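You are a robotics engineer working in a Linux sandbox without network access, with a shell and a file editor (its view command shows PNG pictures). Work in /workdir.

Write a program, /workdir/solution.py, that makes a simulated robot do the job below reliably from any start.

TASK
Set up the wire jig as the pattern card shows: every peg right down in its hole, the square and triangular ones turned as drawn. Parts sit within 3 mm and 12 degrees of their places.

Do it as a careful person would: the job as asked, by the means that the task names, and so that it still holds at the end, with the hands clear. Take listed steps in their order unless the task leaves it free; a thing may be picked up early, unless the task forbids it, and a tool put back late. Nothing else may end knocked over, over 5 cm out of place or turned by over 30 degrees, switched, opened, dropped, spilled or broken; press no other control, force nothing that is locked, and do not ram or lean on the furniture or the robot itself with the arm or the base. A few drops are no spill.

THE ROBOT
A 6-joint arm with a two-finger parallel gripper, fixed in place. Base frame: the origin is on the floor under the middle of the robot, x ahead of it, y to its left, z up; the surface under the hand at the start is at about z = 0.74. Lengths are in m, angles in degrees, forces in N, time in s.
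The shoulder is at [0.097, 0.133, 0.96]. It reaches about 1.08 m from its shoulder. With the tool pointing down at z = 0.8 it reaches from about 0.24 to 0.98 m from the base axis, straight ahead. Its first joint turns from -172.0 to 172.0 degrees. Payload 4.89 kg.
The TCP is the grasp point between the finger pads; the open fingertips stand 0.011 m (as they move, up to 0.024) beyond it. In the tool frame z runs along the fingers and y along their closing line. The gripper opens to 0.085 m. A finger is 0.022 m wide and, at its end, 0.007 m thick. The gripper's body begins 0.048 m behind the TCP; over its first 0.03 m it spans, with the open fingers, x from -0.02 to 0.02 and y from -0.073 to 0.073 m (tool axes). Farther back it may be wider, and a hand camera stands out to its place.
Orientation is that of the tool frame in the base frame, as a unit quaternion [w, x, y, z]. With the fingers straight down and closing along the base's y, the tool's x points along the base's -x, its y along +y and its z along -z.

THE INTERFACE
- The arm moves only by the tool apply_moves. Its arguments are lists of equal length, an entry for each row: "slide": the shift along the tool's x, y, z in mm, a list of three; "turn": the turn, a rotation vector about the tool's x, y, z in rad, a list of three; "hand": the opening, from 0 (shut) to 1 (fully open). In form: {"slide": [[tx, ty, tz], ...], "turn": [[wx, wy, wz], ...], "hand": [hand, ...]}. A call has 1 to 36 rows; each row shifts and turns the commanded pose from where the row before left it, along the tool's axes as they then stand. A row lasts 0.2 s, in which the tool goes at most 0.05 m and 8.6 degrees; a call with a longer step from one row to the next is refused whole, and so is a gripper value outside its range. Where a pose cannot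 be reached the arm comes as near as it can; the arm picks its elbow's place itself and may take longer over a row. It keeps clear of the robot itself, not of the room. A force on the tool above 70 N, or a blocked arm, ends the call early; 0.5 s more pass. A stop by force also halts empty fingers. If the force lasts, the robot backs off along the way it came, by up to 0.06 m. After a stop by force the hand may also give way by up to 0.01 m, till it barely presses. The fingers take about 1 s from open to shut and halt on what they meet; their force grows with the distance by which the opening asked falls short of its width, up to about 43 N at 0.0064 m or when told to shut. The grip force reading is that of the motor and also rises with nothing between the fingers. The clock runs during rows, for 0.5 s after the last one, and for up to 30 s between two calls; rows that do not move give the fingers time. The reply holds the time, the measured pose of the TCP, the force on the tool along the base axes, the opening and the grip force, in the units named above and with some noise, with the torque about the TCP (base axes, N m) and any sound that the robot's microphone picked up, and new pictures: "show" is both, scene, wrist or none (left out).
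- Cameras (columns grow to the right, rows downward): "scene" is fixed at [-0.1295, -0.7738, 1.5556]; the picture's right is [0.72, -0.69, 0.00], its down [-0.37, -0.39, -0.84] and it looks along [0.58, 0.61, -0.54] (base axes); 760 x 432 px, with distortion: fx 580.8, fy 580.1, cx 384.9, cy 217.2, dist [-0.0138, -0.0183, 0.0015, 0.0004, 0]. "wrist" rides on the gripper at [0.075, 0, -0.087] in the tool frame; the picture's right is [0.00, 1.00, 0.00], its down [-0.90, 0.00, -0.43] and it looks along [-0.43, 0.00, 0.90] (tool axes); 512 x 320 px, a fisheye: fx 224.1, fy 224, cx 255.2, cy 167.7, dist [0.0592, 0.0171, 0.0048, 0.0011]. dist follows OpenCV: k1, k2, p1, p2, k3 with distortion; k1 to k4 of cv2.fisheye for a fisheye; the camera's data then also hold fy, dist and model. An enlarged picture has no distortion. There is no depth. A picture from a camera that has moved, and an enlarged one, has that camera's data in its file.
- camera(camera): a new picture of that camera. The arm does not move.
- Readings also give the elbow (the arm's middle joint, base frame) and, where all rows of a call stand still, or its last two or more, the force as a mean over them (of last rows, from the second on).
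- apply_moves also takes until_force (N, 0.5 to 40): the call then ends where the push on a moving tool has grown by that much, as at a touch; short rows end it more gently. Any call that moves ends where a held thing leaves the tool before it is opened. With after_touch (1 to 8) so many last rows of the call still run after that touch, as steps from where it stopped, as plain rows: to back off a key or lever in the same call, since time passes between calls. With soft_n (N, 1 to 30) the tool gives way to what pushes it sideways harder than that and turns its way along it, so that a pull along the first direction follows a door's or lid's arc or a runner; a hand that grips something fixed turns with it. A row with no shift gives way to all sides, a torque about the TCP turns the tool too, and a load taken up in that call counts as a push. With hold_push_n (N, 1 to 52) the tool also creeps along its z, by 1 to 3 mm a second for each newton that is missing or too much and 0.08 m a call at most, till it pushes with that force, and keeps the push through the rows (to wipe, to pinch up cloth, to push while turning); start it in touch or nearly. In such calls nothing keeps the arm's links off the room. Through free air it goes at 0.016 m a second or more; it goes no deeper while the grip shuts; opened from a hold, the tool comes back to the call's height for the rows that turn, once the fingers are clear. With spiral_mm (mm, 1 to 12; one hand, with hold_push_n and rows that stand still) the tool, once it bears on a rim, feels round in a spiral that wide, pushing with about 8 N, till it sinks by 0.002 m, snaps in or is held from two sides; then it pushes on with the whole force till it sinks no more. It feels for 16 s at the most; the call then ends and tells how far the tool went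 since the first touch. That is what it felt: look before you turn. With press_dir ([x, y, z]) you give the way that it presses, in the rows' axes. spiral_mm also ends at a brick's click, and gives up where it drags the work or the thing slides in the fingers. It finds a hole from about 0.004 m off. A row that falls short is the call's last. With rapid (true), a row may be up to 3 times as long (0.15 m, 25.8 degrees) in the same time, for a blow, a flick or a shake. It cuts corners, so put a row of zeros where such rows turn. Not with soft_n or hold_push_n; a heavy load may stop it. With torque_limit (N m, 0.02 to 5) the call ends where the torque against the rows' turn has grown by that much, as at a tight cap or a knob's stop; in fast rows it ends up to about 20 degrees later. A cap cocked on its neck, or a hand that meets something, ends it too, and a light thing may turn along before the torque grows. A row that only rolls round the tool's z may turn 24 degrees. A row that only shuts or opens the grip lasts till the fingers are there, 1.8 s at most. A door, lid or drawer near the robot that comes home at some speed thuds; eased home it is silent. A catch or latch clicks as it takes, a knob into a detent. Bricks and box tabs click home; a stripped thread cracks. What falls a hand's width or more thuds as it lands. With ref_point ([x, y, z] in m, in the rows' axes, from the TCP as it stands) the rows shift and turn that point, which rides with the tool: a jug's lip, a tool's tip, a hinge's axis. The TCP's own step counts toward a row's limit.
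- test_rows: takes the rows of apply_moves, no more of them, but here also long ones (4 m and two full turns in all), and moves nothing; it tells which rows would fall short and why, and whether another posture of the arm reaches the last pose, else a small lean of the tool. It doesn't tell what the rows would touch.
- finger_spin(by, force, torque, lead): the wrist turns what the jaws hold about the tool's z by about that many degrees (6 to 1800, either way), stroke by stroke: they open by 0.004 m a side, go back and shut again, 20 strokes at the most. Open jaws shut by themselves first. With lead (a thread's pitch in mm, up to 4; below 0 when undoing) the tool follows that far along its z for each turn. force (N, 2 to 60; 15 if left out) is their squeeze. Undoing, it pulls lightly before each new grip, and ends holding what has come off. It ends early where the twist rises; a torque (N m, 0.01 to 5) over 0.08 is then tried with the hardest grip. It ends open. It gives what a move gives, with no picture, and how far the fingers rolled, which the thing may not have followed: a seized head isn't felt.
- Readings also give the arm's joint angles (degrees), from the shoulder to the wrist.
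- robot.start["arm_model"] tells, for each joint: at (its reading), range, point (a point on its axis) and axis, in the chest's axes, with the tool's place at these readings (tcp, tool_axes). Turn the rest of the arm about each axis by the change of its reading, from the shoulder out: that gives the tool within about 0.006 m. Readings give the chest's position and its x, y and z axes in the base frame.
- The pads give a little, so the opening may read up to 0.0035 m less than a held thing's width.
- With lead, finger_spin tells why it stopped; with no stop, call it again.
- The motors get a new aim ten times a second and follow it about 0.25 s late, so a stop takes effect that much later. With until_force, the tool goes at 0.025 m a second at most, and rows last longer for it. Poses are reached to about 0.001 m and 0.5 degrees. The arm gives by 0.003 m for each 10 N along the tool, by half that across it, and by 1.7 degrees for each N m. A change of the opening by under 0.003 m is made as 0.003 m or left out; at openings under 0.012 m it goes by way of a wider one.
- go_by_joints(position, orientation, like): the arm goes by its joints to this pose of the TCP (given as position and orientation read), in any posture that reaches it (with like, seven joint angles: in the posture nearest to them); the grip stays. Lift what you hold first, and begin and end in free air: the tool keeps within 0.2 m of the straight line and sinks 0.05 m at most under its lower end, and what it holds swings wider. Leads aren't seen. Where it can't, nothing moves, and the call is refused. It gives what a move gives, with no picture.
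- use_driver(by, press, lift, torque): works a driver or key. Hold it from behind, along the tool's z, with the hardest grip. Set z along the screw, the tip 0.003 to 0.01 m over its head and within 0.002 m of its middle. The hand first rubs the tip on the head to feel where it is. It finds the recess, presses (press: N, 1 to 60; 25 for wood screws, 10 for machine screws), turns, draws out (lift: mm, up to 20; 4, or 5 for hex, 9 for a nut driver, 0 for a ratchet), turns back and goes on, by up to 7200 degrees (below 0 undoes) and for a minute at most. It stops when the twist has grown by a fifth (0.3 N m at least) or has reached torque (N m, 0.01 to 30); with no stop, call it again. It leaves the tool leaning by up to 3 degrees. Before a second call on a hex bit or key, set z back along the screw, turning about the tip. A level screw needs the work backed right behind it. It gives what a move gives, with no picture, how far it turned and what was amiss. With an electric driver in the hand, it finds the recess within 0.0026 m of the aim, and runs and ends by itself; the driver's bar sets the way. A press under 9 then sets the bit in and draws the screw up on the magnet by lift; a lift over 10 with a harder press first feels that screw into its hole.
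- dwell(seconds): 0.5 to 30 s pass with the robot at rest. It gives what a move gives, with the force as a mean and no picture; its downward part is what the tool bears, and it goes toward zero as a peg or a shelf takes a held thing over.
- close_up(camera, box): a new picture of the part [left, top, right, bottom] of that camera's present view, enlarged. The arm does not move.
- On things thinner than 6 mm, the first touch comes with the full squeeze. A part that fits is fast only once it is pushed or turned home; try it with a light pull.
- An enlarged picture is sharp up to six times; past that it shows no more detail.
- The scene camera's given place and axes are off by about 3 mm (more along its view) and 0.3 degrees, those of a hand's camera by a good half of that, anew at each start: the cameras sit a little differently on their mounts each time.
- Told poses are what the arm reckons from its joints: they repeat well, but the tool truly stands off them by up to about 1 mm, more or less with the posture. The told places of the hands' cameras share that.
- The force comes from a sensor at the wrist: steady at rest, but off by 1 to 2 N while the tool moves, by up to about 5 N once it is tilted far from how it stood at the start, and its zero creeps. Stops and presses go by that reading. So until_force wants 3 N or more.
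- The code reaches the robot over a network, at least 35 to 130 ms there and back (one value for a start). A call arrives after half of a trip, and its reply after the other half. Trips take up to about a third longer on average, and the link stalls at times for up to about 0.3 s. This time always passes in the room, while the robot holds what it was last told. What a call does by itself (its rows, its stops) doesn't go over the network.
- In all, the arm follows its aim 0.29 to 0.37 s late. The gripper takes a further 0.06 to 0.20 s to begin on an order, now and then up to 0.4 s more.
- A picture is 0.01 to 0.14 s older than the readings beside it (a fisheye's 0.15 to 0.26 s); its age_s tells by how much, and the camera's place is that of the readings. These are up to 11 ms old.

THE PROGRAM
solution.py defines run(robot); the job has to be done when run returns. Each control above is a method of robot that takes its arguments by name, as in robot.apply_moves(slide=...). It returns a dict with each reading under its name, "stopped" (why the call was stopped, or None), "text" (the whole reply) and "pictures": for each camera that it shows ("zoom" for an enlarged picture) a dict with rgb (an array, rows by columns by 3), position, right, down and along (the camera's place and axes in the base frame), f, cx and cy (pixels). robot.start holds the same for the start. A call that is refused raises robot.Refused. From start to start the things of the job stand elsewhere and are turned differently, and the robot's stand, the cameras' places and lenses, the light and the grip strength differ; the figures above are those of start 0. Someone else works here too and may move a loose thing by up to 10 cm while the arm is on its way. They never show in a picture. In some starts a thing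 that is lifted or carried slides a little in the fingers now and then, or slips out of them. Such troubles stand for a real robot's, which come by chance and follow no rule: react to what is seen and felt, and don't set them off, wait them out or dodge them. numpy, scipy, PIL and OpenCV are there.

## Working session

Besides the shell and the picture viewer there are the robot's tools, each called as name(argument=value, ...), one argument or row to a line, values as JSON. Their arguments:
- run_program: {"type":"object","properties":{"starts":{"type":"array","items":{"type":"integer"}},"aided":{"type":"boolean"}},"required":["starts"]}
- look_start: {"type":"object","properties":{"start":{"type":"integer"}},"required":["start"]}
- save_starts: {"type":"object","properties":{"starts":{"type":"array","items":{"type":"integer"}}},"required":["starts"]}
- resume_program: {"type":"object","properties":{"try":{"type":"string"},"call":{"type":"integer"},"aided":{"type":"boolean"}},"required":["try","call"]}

Start 0 reads:
time_s: 0.0
position: [0.5612, 0.0006, 1.0611]
orientation: [0.002, 0.002, 1.0, 0.003]
ft_force: [0.0, 0.0, 0.0]
wrist_torque: [0.0, 0.0, 0.0]
finger_gap: 0.0852
gripper_force: 0.1
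joint angles: [-15.6, -0.1, 0.0, 102.2, 102.2, 89.7, -15.4]
elbow: [0.061, 0.007, 1.385]
chest position: [0.0001, 0.0, 0.9601]
chest axes: [[1.0, 0.0, 0.0], [0.0, 1.0, 0.0], [0.0, 0.0, 1.0]]
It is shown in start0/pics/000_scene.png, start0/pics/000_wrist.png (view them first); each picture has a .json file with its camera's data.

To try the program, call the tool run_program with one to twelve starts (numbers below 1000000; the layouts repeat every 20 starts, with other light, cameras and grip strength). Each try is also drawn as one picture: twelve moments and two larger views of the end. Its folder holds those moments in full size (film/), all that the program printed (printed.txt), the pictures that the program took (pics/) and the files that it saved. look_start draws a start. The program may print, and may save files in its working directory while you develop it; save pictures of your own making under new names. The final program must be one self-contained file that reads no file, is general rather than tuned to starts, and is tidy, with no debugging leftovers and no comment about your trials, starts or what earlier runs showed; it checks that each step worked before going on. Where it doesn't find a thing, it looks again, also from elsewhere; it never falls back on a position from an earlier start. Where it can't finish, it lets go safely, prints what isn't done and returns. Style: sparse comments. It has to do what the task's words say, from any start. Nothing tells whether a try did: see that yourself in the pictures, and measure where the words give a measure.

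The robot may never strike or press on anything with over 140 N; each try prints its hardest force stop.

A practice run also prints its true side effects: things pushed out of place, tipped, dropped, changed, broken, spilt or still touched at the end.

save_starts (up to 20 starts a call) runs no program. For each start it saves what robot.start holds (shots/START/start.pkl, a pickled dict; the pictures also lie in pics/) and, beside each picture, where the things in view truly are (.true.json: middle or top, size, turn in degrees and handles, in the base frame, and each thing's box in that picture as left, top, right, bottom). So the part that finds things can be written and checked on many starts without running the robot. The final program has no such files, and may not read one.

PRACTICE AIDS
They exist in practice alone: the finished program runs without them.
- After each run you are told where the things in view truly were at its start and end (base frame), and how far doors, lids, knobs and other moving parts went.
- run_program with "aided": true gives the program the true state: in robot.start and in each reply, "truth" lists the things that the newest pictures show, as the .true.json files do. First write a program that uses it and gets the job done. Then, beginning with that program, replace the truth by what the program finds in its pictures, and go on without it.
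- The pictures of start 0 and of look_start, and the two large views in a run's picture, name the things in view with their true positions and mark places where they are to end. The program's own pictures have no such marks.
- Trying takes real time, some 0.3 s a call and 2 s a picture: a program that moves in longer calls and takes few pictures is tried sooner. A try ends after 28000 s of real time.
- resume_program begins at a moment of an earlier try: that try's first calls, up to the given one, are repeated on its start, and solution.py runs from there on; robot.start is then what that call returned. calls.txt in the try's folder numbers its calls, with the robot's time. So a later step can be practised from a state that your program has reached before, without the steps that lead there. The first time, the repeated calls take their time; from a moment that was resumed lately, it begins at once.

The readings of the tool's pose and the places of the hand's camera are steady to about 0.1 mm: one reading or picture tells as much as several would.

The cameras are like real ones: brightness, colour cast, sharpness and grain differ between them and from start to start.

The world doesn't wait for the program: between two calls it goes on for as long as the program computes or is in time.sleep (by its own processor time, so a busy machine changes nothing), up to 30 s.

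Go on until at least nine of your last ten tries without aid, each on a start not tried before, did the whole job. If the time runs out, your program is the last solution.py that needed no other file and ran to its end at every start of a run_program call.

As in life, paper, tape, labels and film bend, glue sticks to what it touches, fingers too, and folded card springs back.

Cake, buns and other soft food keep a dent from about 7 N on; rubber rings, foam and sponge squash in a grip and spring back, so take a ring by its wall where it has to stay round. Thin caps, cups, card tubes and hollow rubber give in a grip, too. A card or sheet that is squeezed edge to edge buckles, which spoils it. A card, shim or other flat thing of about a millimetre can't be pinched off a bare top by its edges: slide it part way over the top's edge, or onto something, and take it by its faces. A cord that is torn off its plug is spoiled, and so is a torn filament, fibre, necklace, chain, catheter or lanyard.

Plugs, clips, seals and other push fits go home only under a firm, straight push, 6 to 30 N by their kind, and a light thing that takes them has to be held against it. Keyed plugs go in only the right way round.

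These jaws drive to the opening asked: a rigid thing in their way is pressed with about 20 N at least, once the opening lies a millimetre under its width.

```bash
cd /workdir; ls -laR . | head -50; cat start0/pics/*.json; nproc; free -g; python3 -c "import cv2, scipy, numpy; print(cv2.__version__, scipy.__version__, numpy.__version__)"
```

```text
.:
total 16
drwxr-xr-x  4 agent agent 4096 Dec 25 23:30 .
drwxr-xr-x 22 root  root  4096 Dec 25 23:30 ..
drwxr-xr-x  2 agent agent 4096 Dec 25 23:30 pics
drwxr-xr-x  3 agent agent 4096 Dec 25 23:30 start0

./pics:
total 8
drwxr-xr-x 2 agent agent 4096 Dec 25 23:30 .
drwxr-xr-x 4 agent agent 4096 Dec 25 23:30 ..

./start0:
total 12
drwxr-xr-x 3 agent agent 4096 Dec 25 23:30 .
drwxr-xr-x 4 agent agent 4096 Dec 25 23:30 ..
drwxr-xr-x 2 agent agent 4096 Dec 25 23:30 pics

./start0/pics:
total 652
drwxr-xr-x 2 agent agent   4096 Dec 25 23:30 .
drwxr-xr-x 3 agent agent   4096 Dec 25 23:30 ..
-rw-r--r-- 1 agent agent    277 Jan  1  1970 000_scene.json
-rw-r--r-- 1 agent agent 441939 Jan  1  1970 000_scene.png
-rw-r--r-- 1 agent agent    271 Jan  1  1970 000_wrist.json
-rw-r--r-- 1 agent agent 206091 Jan  1  1970 000_wrist.png
{"position": [-0.1295, -0.7738, 1.5556], "right": [0.7213, -0.6926, 0.0], "down": [-0.3745, -0.39, -0.8412], "along": [0.5826, 0.6068, -0.5407], "f": 580.8, "cx": 384.9, "cy": 217.2, "fy": 580.1, "dist": [-0.0138, -0.0183, 0.0015, 0.0004, 0], "model": "radial", "age_s": 0.017}{"position": [0.4867, -0.0005, 1.1477], "right": [0.0031, 1.0, 0.0061], "down": [0.9011, -0.0054, 0.4335], "along": [0.4335, 0.0042, -0.9011], "f": 224.1, "cx": 255.2, "cy": 167.7, "fy": 224.0, "dist": [0.0592, 0.0171, 0.0048, 0.0011], "model": "fisheye", "age_s": 0.209}2
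               total        used        free      shared  buff/cache   available
Mem:               3           0           3           0           0           3
Swap:              0           0           0
4.12.0 1.16.1 2.3.5
```

View /workdir/start0/pics/000_scene.png

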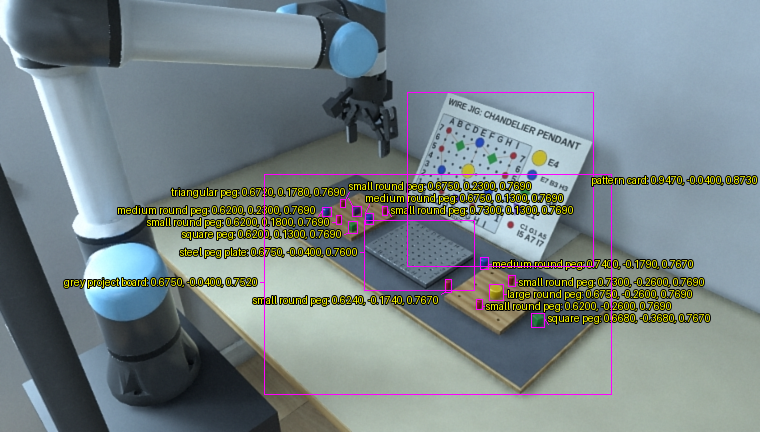

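View /workdir/start0/pics/000_wrist.png

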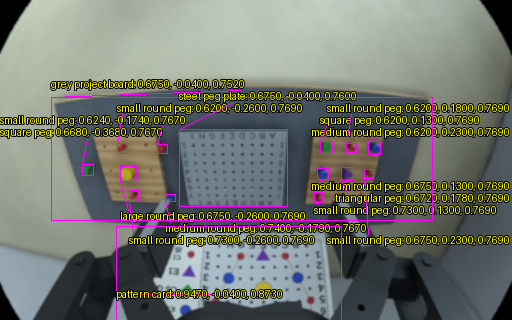

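save_starts(
  starts=[0,1,2,3,4,5,6,7,8,9,10,11,12,13,14,15,16,17,18,19],
)

```text
shots/0: start.pkl, pics/000_scene.true.json, pics/000_wrist.true.json
shots/1: start.pkl, pics/000_scene.true.json, pics/000_wrist.true.json
shots/2: start.pkl, pics/000_scene.true.json, pics/000_wrist.true.json
shots/3: start.pkl, pics/000_scene.true.json, pics/000_wrist.true.json
shots/4: start.pkl, pics/000_scene.true.json, pics/000_wrist.true.json
shots/5: start.pkl, pics/000_scene.true.json, pics/000_wrist.true.json
shots/6: start.pkl, pics/000_scene.true.json, pics/000_wrist.true.json
shots/7: start.pkl, pics/000_scene.true.json, pics/000_wrist.true.json
shots/8: start.pkl, pics/000_scene.true.json, pics/000_wrist.true.json
shots/9: start.pkl, pics/000_scene.true.json, pics/000_wrist.true.json
shots/10: start.pkl, pics/000_scene.true.json, pics/000_wrist.true.json
shots/11: start.pkl, pics/000_scene.true.json, pics/000_wrist.true.json
shots/12: start.pkl, pics/000_scene.true.json, pics/000_wrist.true.json
shots/13: start.pkl, pics/000_scene.true.json, pics/000_wrist.true.json
shots/14: start.pkl, pics/000_scene.true.json, pics/000_wrist.true.json
shots/15: start.pkl, pics/000_scene.true.json, pics/000_wrist.true.json
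shots/16: start.pkl, pics/000_scene.true.json, pics/000_wrist.true.json
shots/17: start.pkl, pics/000_scene.true.json, pics/000_wrist.true.json
shots/18: start.pkl, pics/000_scene.true.json, pics/000_wrist.true.json
shots/19: start.pkl, pics/000_scene.true.json, pics/000_wrist.true.json
```

```bash
cd /workdir; ls -la shots/0 shots/0/pics; cat shots/0/pics/000_scene.true.json; echo; python3 -c "
import pickle
d=pickle.load(open('shots/0/start.pkl','rb'))
for k,v in d.items():
    if k=='pictures':
        for c,p in v.items():
            print(c,{a:(b if a!='rgb' else b.shape) for a,b in p.items()})
    else: print(k,v)
"
```

```text
shots/0:
total 1460
drwxr-xr-x  3 agent agent    4096 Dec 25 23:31 .
drwxr-xr-x 22 agent agent    4096 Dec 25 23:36 ..
drwxr-xr-x  2 agent agent    4096 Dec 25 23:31 pics
-rw-r--r--  1 agent agent 1479404 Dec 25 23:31 start.pkl

shots/0/pics:
total 628
drwxr-xr-x 2 agent agent   4096 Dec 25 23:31 .
drwxr-xr-x 3 agent agent   4096 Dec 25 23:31 ..
-rw-r--r-- 1 agent agent    277 Jan  1  1970 000_scene.json
-rw-r--r-- 1 agent agent 434352 Jan  1  1970 000_scene.png
-rw-r--r-- 1 agent agent   2819 Jan  1  1970 000_scene.true.json
-rw-r--r-- 1 agent agent    271 Jan  1  1970 000_wrist.json
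-rw-r--r-- 1 agent agent 179322 Jan  1  1970 000_wrist.png
-rw-r--r-- 1 agent agent   2816 Jan  1  1970 000_wrist.true.json
{"time_s": 0.0, "things": [{"name": "large round peg", "centre": [0.675, -0.26, 0.769], "size": [0.026, 0.026, 0.03], "yaw": -90.0, "tilt": 0, "foot_top_z": [0.754, 0.784], "box": [489, 284, 503, 300]}, {"name": "medium round peg", "centre": [0.675, 0.13, 0.769], "size": [0.018, 0.018, 0.03], "yaw": -90.0, "tilt": 0, "foot_top_z": [0.754, 0.784], "box": [365, 213, 373, 224]}, {"name": "medium round peg", "centre": [0.74, -0.179, 0.767], "size": [0.018, 0.018, 0.03], "yaw": -117.0, "tilt": 0, "foot_top_z": [0.752, 0.781], "box": [480, 257, 488, 269]}, {"name": "medium round peg", "centre": [0.62, 0.23, 0.769], "size": [0.018, 0.018, 0.03], "yaw": -90.0, "tilt": 0, "foot_top_z": [0.754, 0.784], "box": [322, 207, 331, 216]}, {"name": "square peg", "centre": [0.62, 0.13, 0.769], "size": [0.023, 0.023, 0.03], "yaw": -45.0, "tilt": 0, "foot_top_z": [0.754, 0.784], "box": [348, 221, 357, 233]}, {"name": "square peg", "centre": [0.668, -0.368, 0.767], "size": [0.023, 0.023, 0.03], "yaw": -153.0, "tilt": 0, "foot_top_z": [0.752, 0.781], "box": [531, 313, 544, 327]}, {"name": "triangular peg", "centre": [0.672, 0.178, 0.769], "size": [0.023, 0.02, 0.03], "yaw": -60.0, "tilt": 0, "foot_top_z": [0.754, 0.784], "box": [352, 206, 361, 216]}, {"name": "small round peg", "centre": [0.624, -0.174, 0.767], "size": [0.012, 0.012, 0.03], "yaw": 47.0, "tilt": 0, "foot_top_z": [0.752, 0.781], "box": [445, 279, 451, 292]}, {"name": "small round peg", "centre": [0.73, 0.13, 0.769], "size": [0.012, 0.012, 0.03], "yaw": -90.0, "tilt": 0, "foot_top_z": [0.754, 0.784], "box": [382, 206, 387, 215]}, {"name": "small round peg", "centre": [0.62, -0.26, 0.769], "size": [0.012, 0.012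, 0.03], "yaw": -90.0, "tilt": 0, "foot_top_z": [0.754, 0.784], "box": [476, 299, 482, 309]}, {"name": "small round peg", "centre": [0.62, 0.18, 0.769], "size": [0.012, 0.012, 0.03], "yaw": -90.0, "tilt": 0, "foot_top_z": [0.754, 0.784], "box": [336, 215, 341, 224]}, {"name": "small round peg", "centre": [0.73, -0.26, 0.769], "size": [0.012, 0.012, 0.03], "yaw": -90.0, "tilt": 0, "foot_top_z": [0.754, 0.784], "box": [508, 275, 515, 286]}, {"name": "small round peg", "centre": [0.675, 0.23, 0.769], "size": [0.012, 0.012, 0.03], "yaw": -90.0, "tilt": 0, "foot_top_z": [0.754, 0.784], "box": [340, 199, 345, 207]}, {"name": "steel peg plate", "centre": [0.675, -0.04, 0.76], "size": [0.196, 0.16, 0.016], "yaw": -90.0, "tilt": 0, "foot_top_z": [0.752, 0.768], "box": [364, 220, 474, 290]}, {"name": "grey project board", "centre": [0.675, -0.04, 0.752], "size": [0.8, 0.32, 0.024], "yaw": -90.0, "tilt": 0, "foot_top_z": [0.74, 0.764], "box": [264, 174, 611, 394]}, {"name": "pattern card", "centre": [0.947, -0.04, 0.873], "size": [0.42, 0.193, 0.265], "yaw": -90.0, "tilt": 0, "foot_top_z": [0.74, 1.005], "box": [407, 92, 593, 266]}]}
stopped None
text time_s: 0.0
position: [0.5612, 0.0006, 1.0611]
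orientation: [0.002, 0.002, 1.0, 0.003]
ft_force: [0.0, 0.0, 0.0]
wrist_torque: [0.0, 0.0, 0.0]
finger_gap: 0.0852
gripper_force: 0.1
joint angles: [-15.6, -0.1, 0.0, 102.2, 102.2, 89.7, -15.4]
elbow: [0.061, 0.007, 1.385]
chest position: [0.0001, 0.0, 0.9601]
chest axes: [[1.0, 0.0, 0.0], [0.0, 1.0, 0.0], [0.0, 0.0, 1.0]]
time_s 0.0
position [0.5612, 0.0006, 1.0611]
orientation [0.002, 0.002, 1.0, 0.003]
ft_force [0.0, 0.0, 0.0]
wrist_torque [0.0, 0.0, 0.0]
finger_gap 0.0852
gripper_force 0.1
joint angles [-15.6, -0.1, 0.0, 102.2, 102.2, 89.7, -15.4]
elbow [0.061, 0.007, 1.385]
chest position [0.0001, 0.0, 0.9601]
chest axes [[1.0, 0.0, 0.0], [0.0, 1.0, 0.0], [0.0, 0.0, 1.0]]
scene {'position': array([-0.1295, -0.7738,  1.5556]), 'right': array([ 0.7213, -0.6926,  0.    ]), 'down': array([-0.3745, -0.39  , -0.8412]), 'along': array([ 0.5826,  0.6068, -0.5407]), 'f': 580.8, 'cx': 384.9, 'cy': 217.2, 'fy': 580.1, 'dist': array([-0.0138, -0.0183,  0.0015,  0.0004,  0.    ]), 'model': 'radial', 'age_s': 0.017, 'rgb': (432, 760, 3)}
wrist {'position': array([ 4.8670e-01, -5.0000e-04,  1.1477e+00]), 'right': array([0.0031, 1.    , 0.0061]), 'down': array([ 0.9011, -0.0054,  0.4335]), 'along': array([ 0.4335,  0.0042, -0.9011]), 'f': 224.1, 'cx': 255.2, 'cy': 167.7, 'fy': 224.0, 'dist': array([0.0592, 0.0171, 0.0048, 0.0011]), 'model': 'fisheye', 'age_s': 0.209, 'rgb': (320, 512, 3)}
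arm_model {'at': [-15.61, -0.12, 0.0, 102.21, 102.16, 89.65, -15.4], 'range': [[-170.0, 170.0], [-95.0, 112.0], [0.0, 0.0], [2.0, 164.0], [-66.0, 273.0], [-170.0, 170.0], [-175.0, 175.0]], 'point': [[0.06, 0.0, 0.0], [0.0971, 0.1329, 0.0], [0.0971, 0.1329, 0.0], [0.061, 0.007, 0.425], [0.4302, -0.0962, 0.3429], [0.4643, 0.0262, 0.3429], [0.5609, -0.0002, 0.2431]], 'axis': [[0.0, 0.0, 1.0], [0.2691, 0.9631, 0.0], [0.0, 0.0, 0.0], [0.2691, 0.9631, 0.0], [-0.2691, -0.9631, 0.0], [-0.9631, 0.2691, -0.0013], [0.0029, 0.0055, -1.0]], 'slides': [False, False, False, False, False, False, False], 'tcp': [0.5614, 0.0006, 0.101], 'tool_axes': [[-1.0, 0.0036, -0.0029], [0.0036, 1.0, 0.0055], [0.0029, 0.0055, -1.0]]}
```

```bash
cd /workdir; cat > mont.py <<'E'
import sys,cv2,numpy as np
def mont(files,out,cols,scale=1.0):
    ims=[cv2.imread(f) if isinstance(f,str) else f for f in files]
    ims=[cv2.resize(i,None,fx=scale,fy=scale,interpolation=cv2.INTER_CUBIC if scale>1 else cv2.INTER_AREA) for i in ims]
    h=max(i.shape[0] for i in ims);w=max(i.shape[1] for i in ims)
    rows=(len(ims)+cols-1)//cols
    M=np.zeros((rows*h,cols*w,3),np.uint8)
    for k,i in enumerate(ims):
        M[k//cols*h:k//cols*h+i.shape[0],k%cols*w:k%cols*w+i.shape[1]]=i
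    cv2.imwrite(out,M)
if __name__=='__main__':
    mont(sys.argv[4:],sys.argv[1],int(sys.argv[2]),float(sys.argv[3]))
E
mkdir -p v
python3 mont.py v/s0.png 2 1 shots/{0,1,2,3,4,5}/pics/000_scene.png
python3 mont.py v/w0.png 4 0.9 shots/{0..19}/pics/000_wrist.png
python3 - <<'E'
import json,pickle
for s in range(20):
    t=json.load(open(f'shots/{s}/pics/000_scene.true.json'))['things']
    w=json.load(open(f'shots/{s}/pics/000_wrist.true.json'))['things']
    d=pickle.load(open(f'shots/{s}/start.pkl','rb'))
    print(s,d['position'],len(t),len(w),[ (x['name'][:5],x['centre'],x['yaw']) for x in t if 'peg' not in x['name'] or 'plate' in x['name']])
    print('    ',' '.join(x['name'][:2]+('' if x['centre'][2]>0.768 else '*')+('T' if x['tilt'] else '') for x in w if x['name'].endswith('peg')))
E
```

```text
0 [0.5612, 0.0006, 1.0611] 16 16 [('steel', [0.675, -0.04, 0.76], -90.0), ('grey ', [0.675, -0.04, 0.752], -90.0), ('patte', [0.947, -0.04, 0.873], -90.0)]
     la me me* me sq sq* tr sm* sm sm sm sm sm
1 [0.5737, -0.0843, 1.0597] 16 16 [('steel', [0.625, -0.04, 0.76], -90.0), ('grey ', [0.625, -0.04, 0.752], -90.0), ('patte', [0.9, -0.018, 0.873], -89.0)]
     la me me me sq* sq* tr sm sm sm sm sm sm
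2 [0.3929, -0.2402, 1.0362] 14 14 [('steel', [0.725, -0.14, 0.76], -90.0)]
     la me me* me sq sq* tr sm sm sm sm sm sm
3 [0.5711, -0.2837, 1.0569] 15 15 [('steel', [0.675, -0.09, 0.76], -90.0), ('grey ', [0.675, -0.09, 0.752], -90.0)]
     la me me me sq sq* tr sm sm sm sm sm sm
4 [0.3944, -0.3226, 1.0589] 13 13 []
     la me me* me sq sq tr sm sm sm sm sm sm
5 [0.6003, 0.1226, 1.078] 16 16 [('steel', [0.625, -0.04, 0.76], -90.0), ('grey ', [0.625, -0.04, 0.752], -90.0), ('patte', [0.897, -0.04, 0.873], -90.0)]
     la me me* me sq sq tr sm* sm sm sm sm sm
6 [0.5405, -0.1374, 1.0181] 15 15 [('steel', [0.675, -0.04, 0.76], -90.0), ('grey ', [0.675, -0.04, 0.752], -90.0)]
     la me me* me*T sq sq* tr sm* sm sm sm sm sm
7 [0.5678, 0.007, 1.0409] 16 16 [('steel', [0.625, -0.04, 0.76], -90.0), ('grey ', [0.625, -0.04, 0.752], -90.0), ('patte', [0.897, -0.04, 0.873], -90.0)]
     la me me* me sq sq* tr sm*T sm sm sm sm sm
8 [0.4828, -0.2393, 0.9933] 15 15 [('steel', [0.625, -0.04, 0.76], -90.0), ('grey ', [0.625, -0.04, 0.752], -90.0)]
     la me me* me sq sq tr sm* sm* sm sm sm sm
9 [0.5284, 0.1874, 1.0758] 13 13 []
     la me me*T me sq* sq* tr sm sm sm sm sm sm
10 [0.3947, 0.4034, 1.0551] 13 13 []
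     la me me* me sq sq* tr sm sm sm sm sm sm
11 [0.3357, 0.3053, 1.0548] 13 13 []
     la me me* me sq sq* tr sm* sm sm sm sm sm
12 [0.5882, -0.1586, 1.086] 16 16 [('steel', [0.675, -0.14, 0.76], -90.0), ('grey ', [0.675, -0.14, 0.752], -90.0), ('patte', [0.947, -0.14, 0.873], -90.0)]
     la me me* me sq sq* tr sm* sm sm sm sm sm
13 [0.4606, 0.2287, 1.0715] 14 14 [('steel', [0.625, -0.04, 0.76], -90.0)]
     la me me* me sq*T sq* tr sm sm sm sm sm sm
14 [0.4792, -0.1537, 1.031] 15 15 [('steel', [0.675, 0.01, 0.76], -90.0), ('grey ', [0.675, 0.01, 0.752], -90.0)]
     la me me* me sq sq* tr sm* sm sm sm sm sm
15 [0.4961, -0.1149, 1.0624] 15 15 [('steel', [0.725, -0.09, 0.76], -90.0), ('grey ', [0.725, -0.09, 0.752], -90.0)]
     la me me* me sq*T sq tr sm sm sm sm sm sm
16 [0.4113, -0.242, 1.0682] 15 15 [('steel', [0.675, -0.09, 0.76], -90.0), ('grey ', [0.675, -0.09, 0.752], -90.0)]
     la me me*T me sq sq* tr sm* sm* sm sm sm sm
17 [0.5044, -0.0587, 1.0214] 15 15 [('steel', [0.675, 0.01, 0.76], -90.0), ('grey ', [0.675, 0.01, 0.752], -90.0)]
     la me me*T me sq sq* tr sm*T sm sm sm sm sm
18 [0.5897, -0.1685, 1.0466] 16 16 [('steel', [0.675, -0.09, 0.76], -90.0), ('grey ', [0.675, -0.09, 0.752], -90.0), ('patte', [0.947, -0.09, 0.873], -90.0)]
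     la me me* me sq sq tr sm* sm*T sm sm sm sm
19 [0.583, -0.1698, 1.0337] 16 16 [('steel', [0.625, -0.04, 0.76], -90.0), ('grey ', [0.625, -0.04, 0.752], -90.0), ('patte', [0.897, -0.04, 0.873], -90.0)]
     la me me* me sq sq* tr sm* sm sm sm sm sm
```

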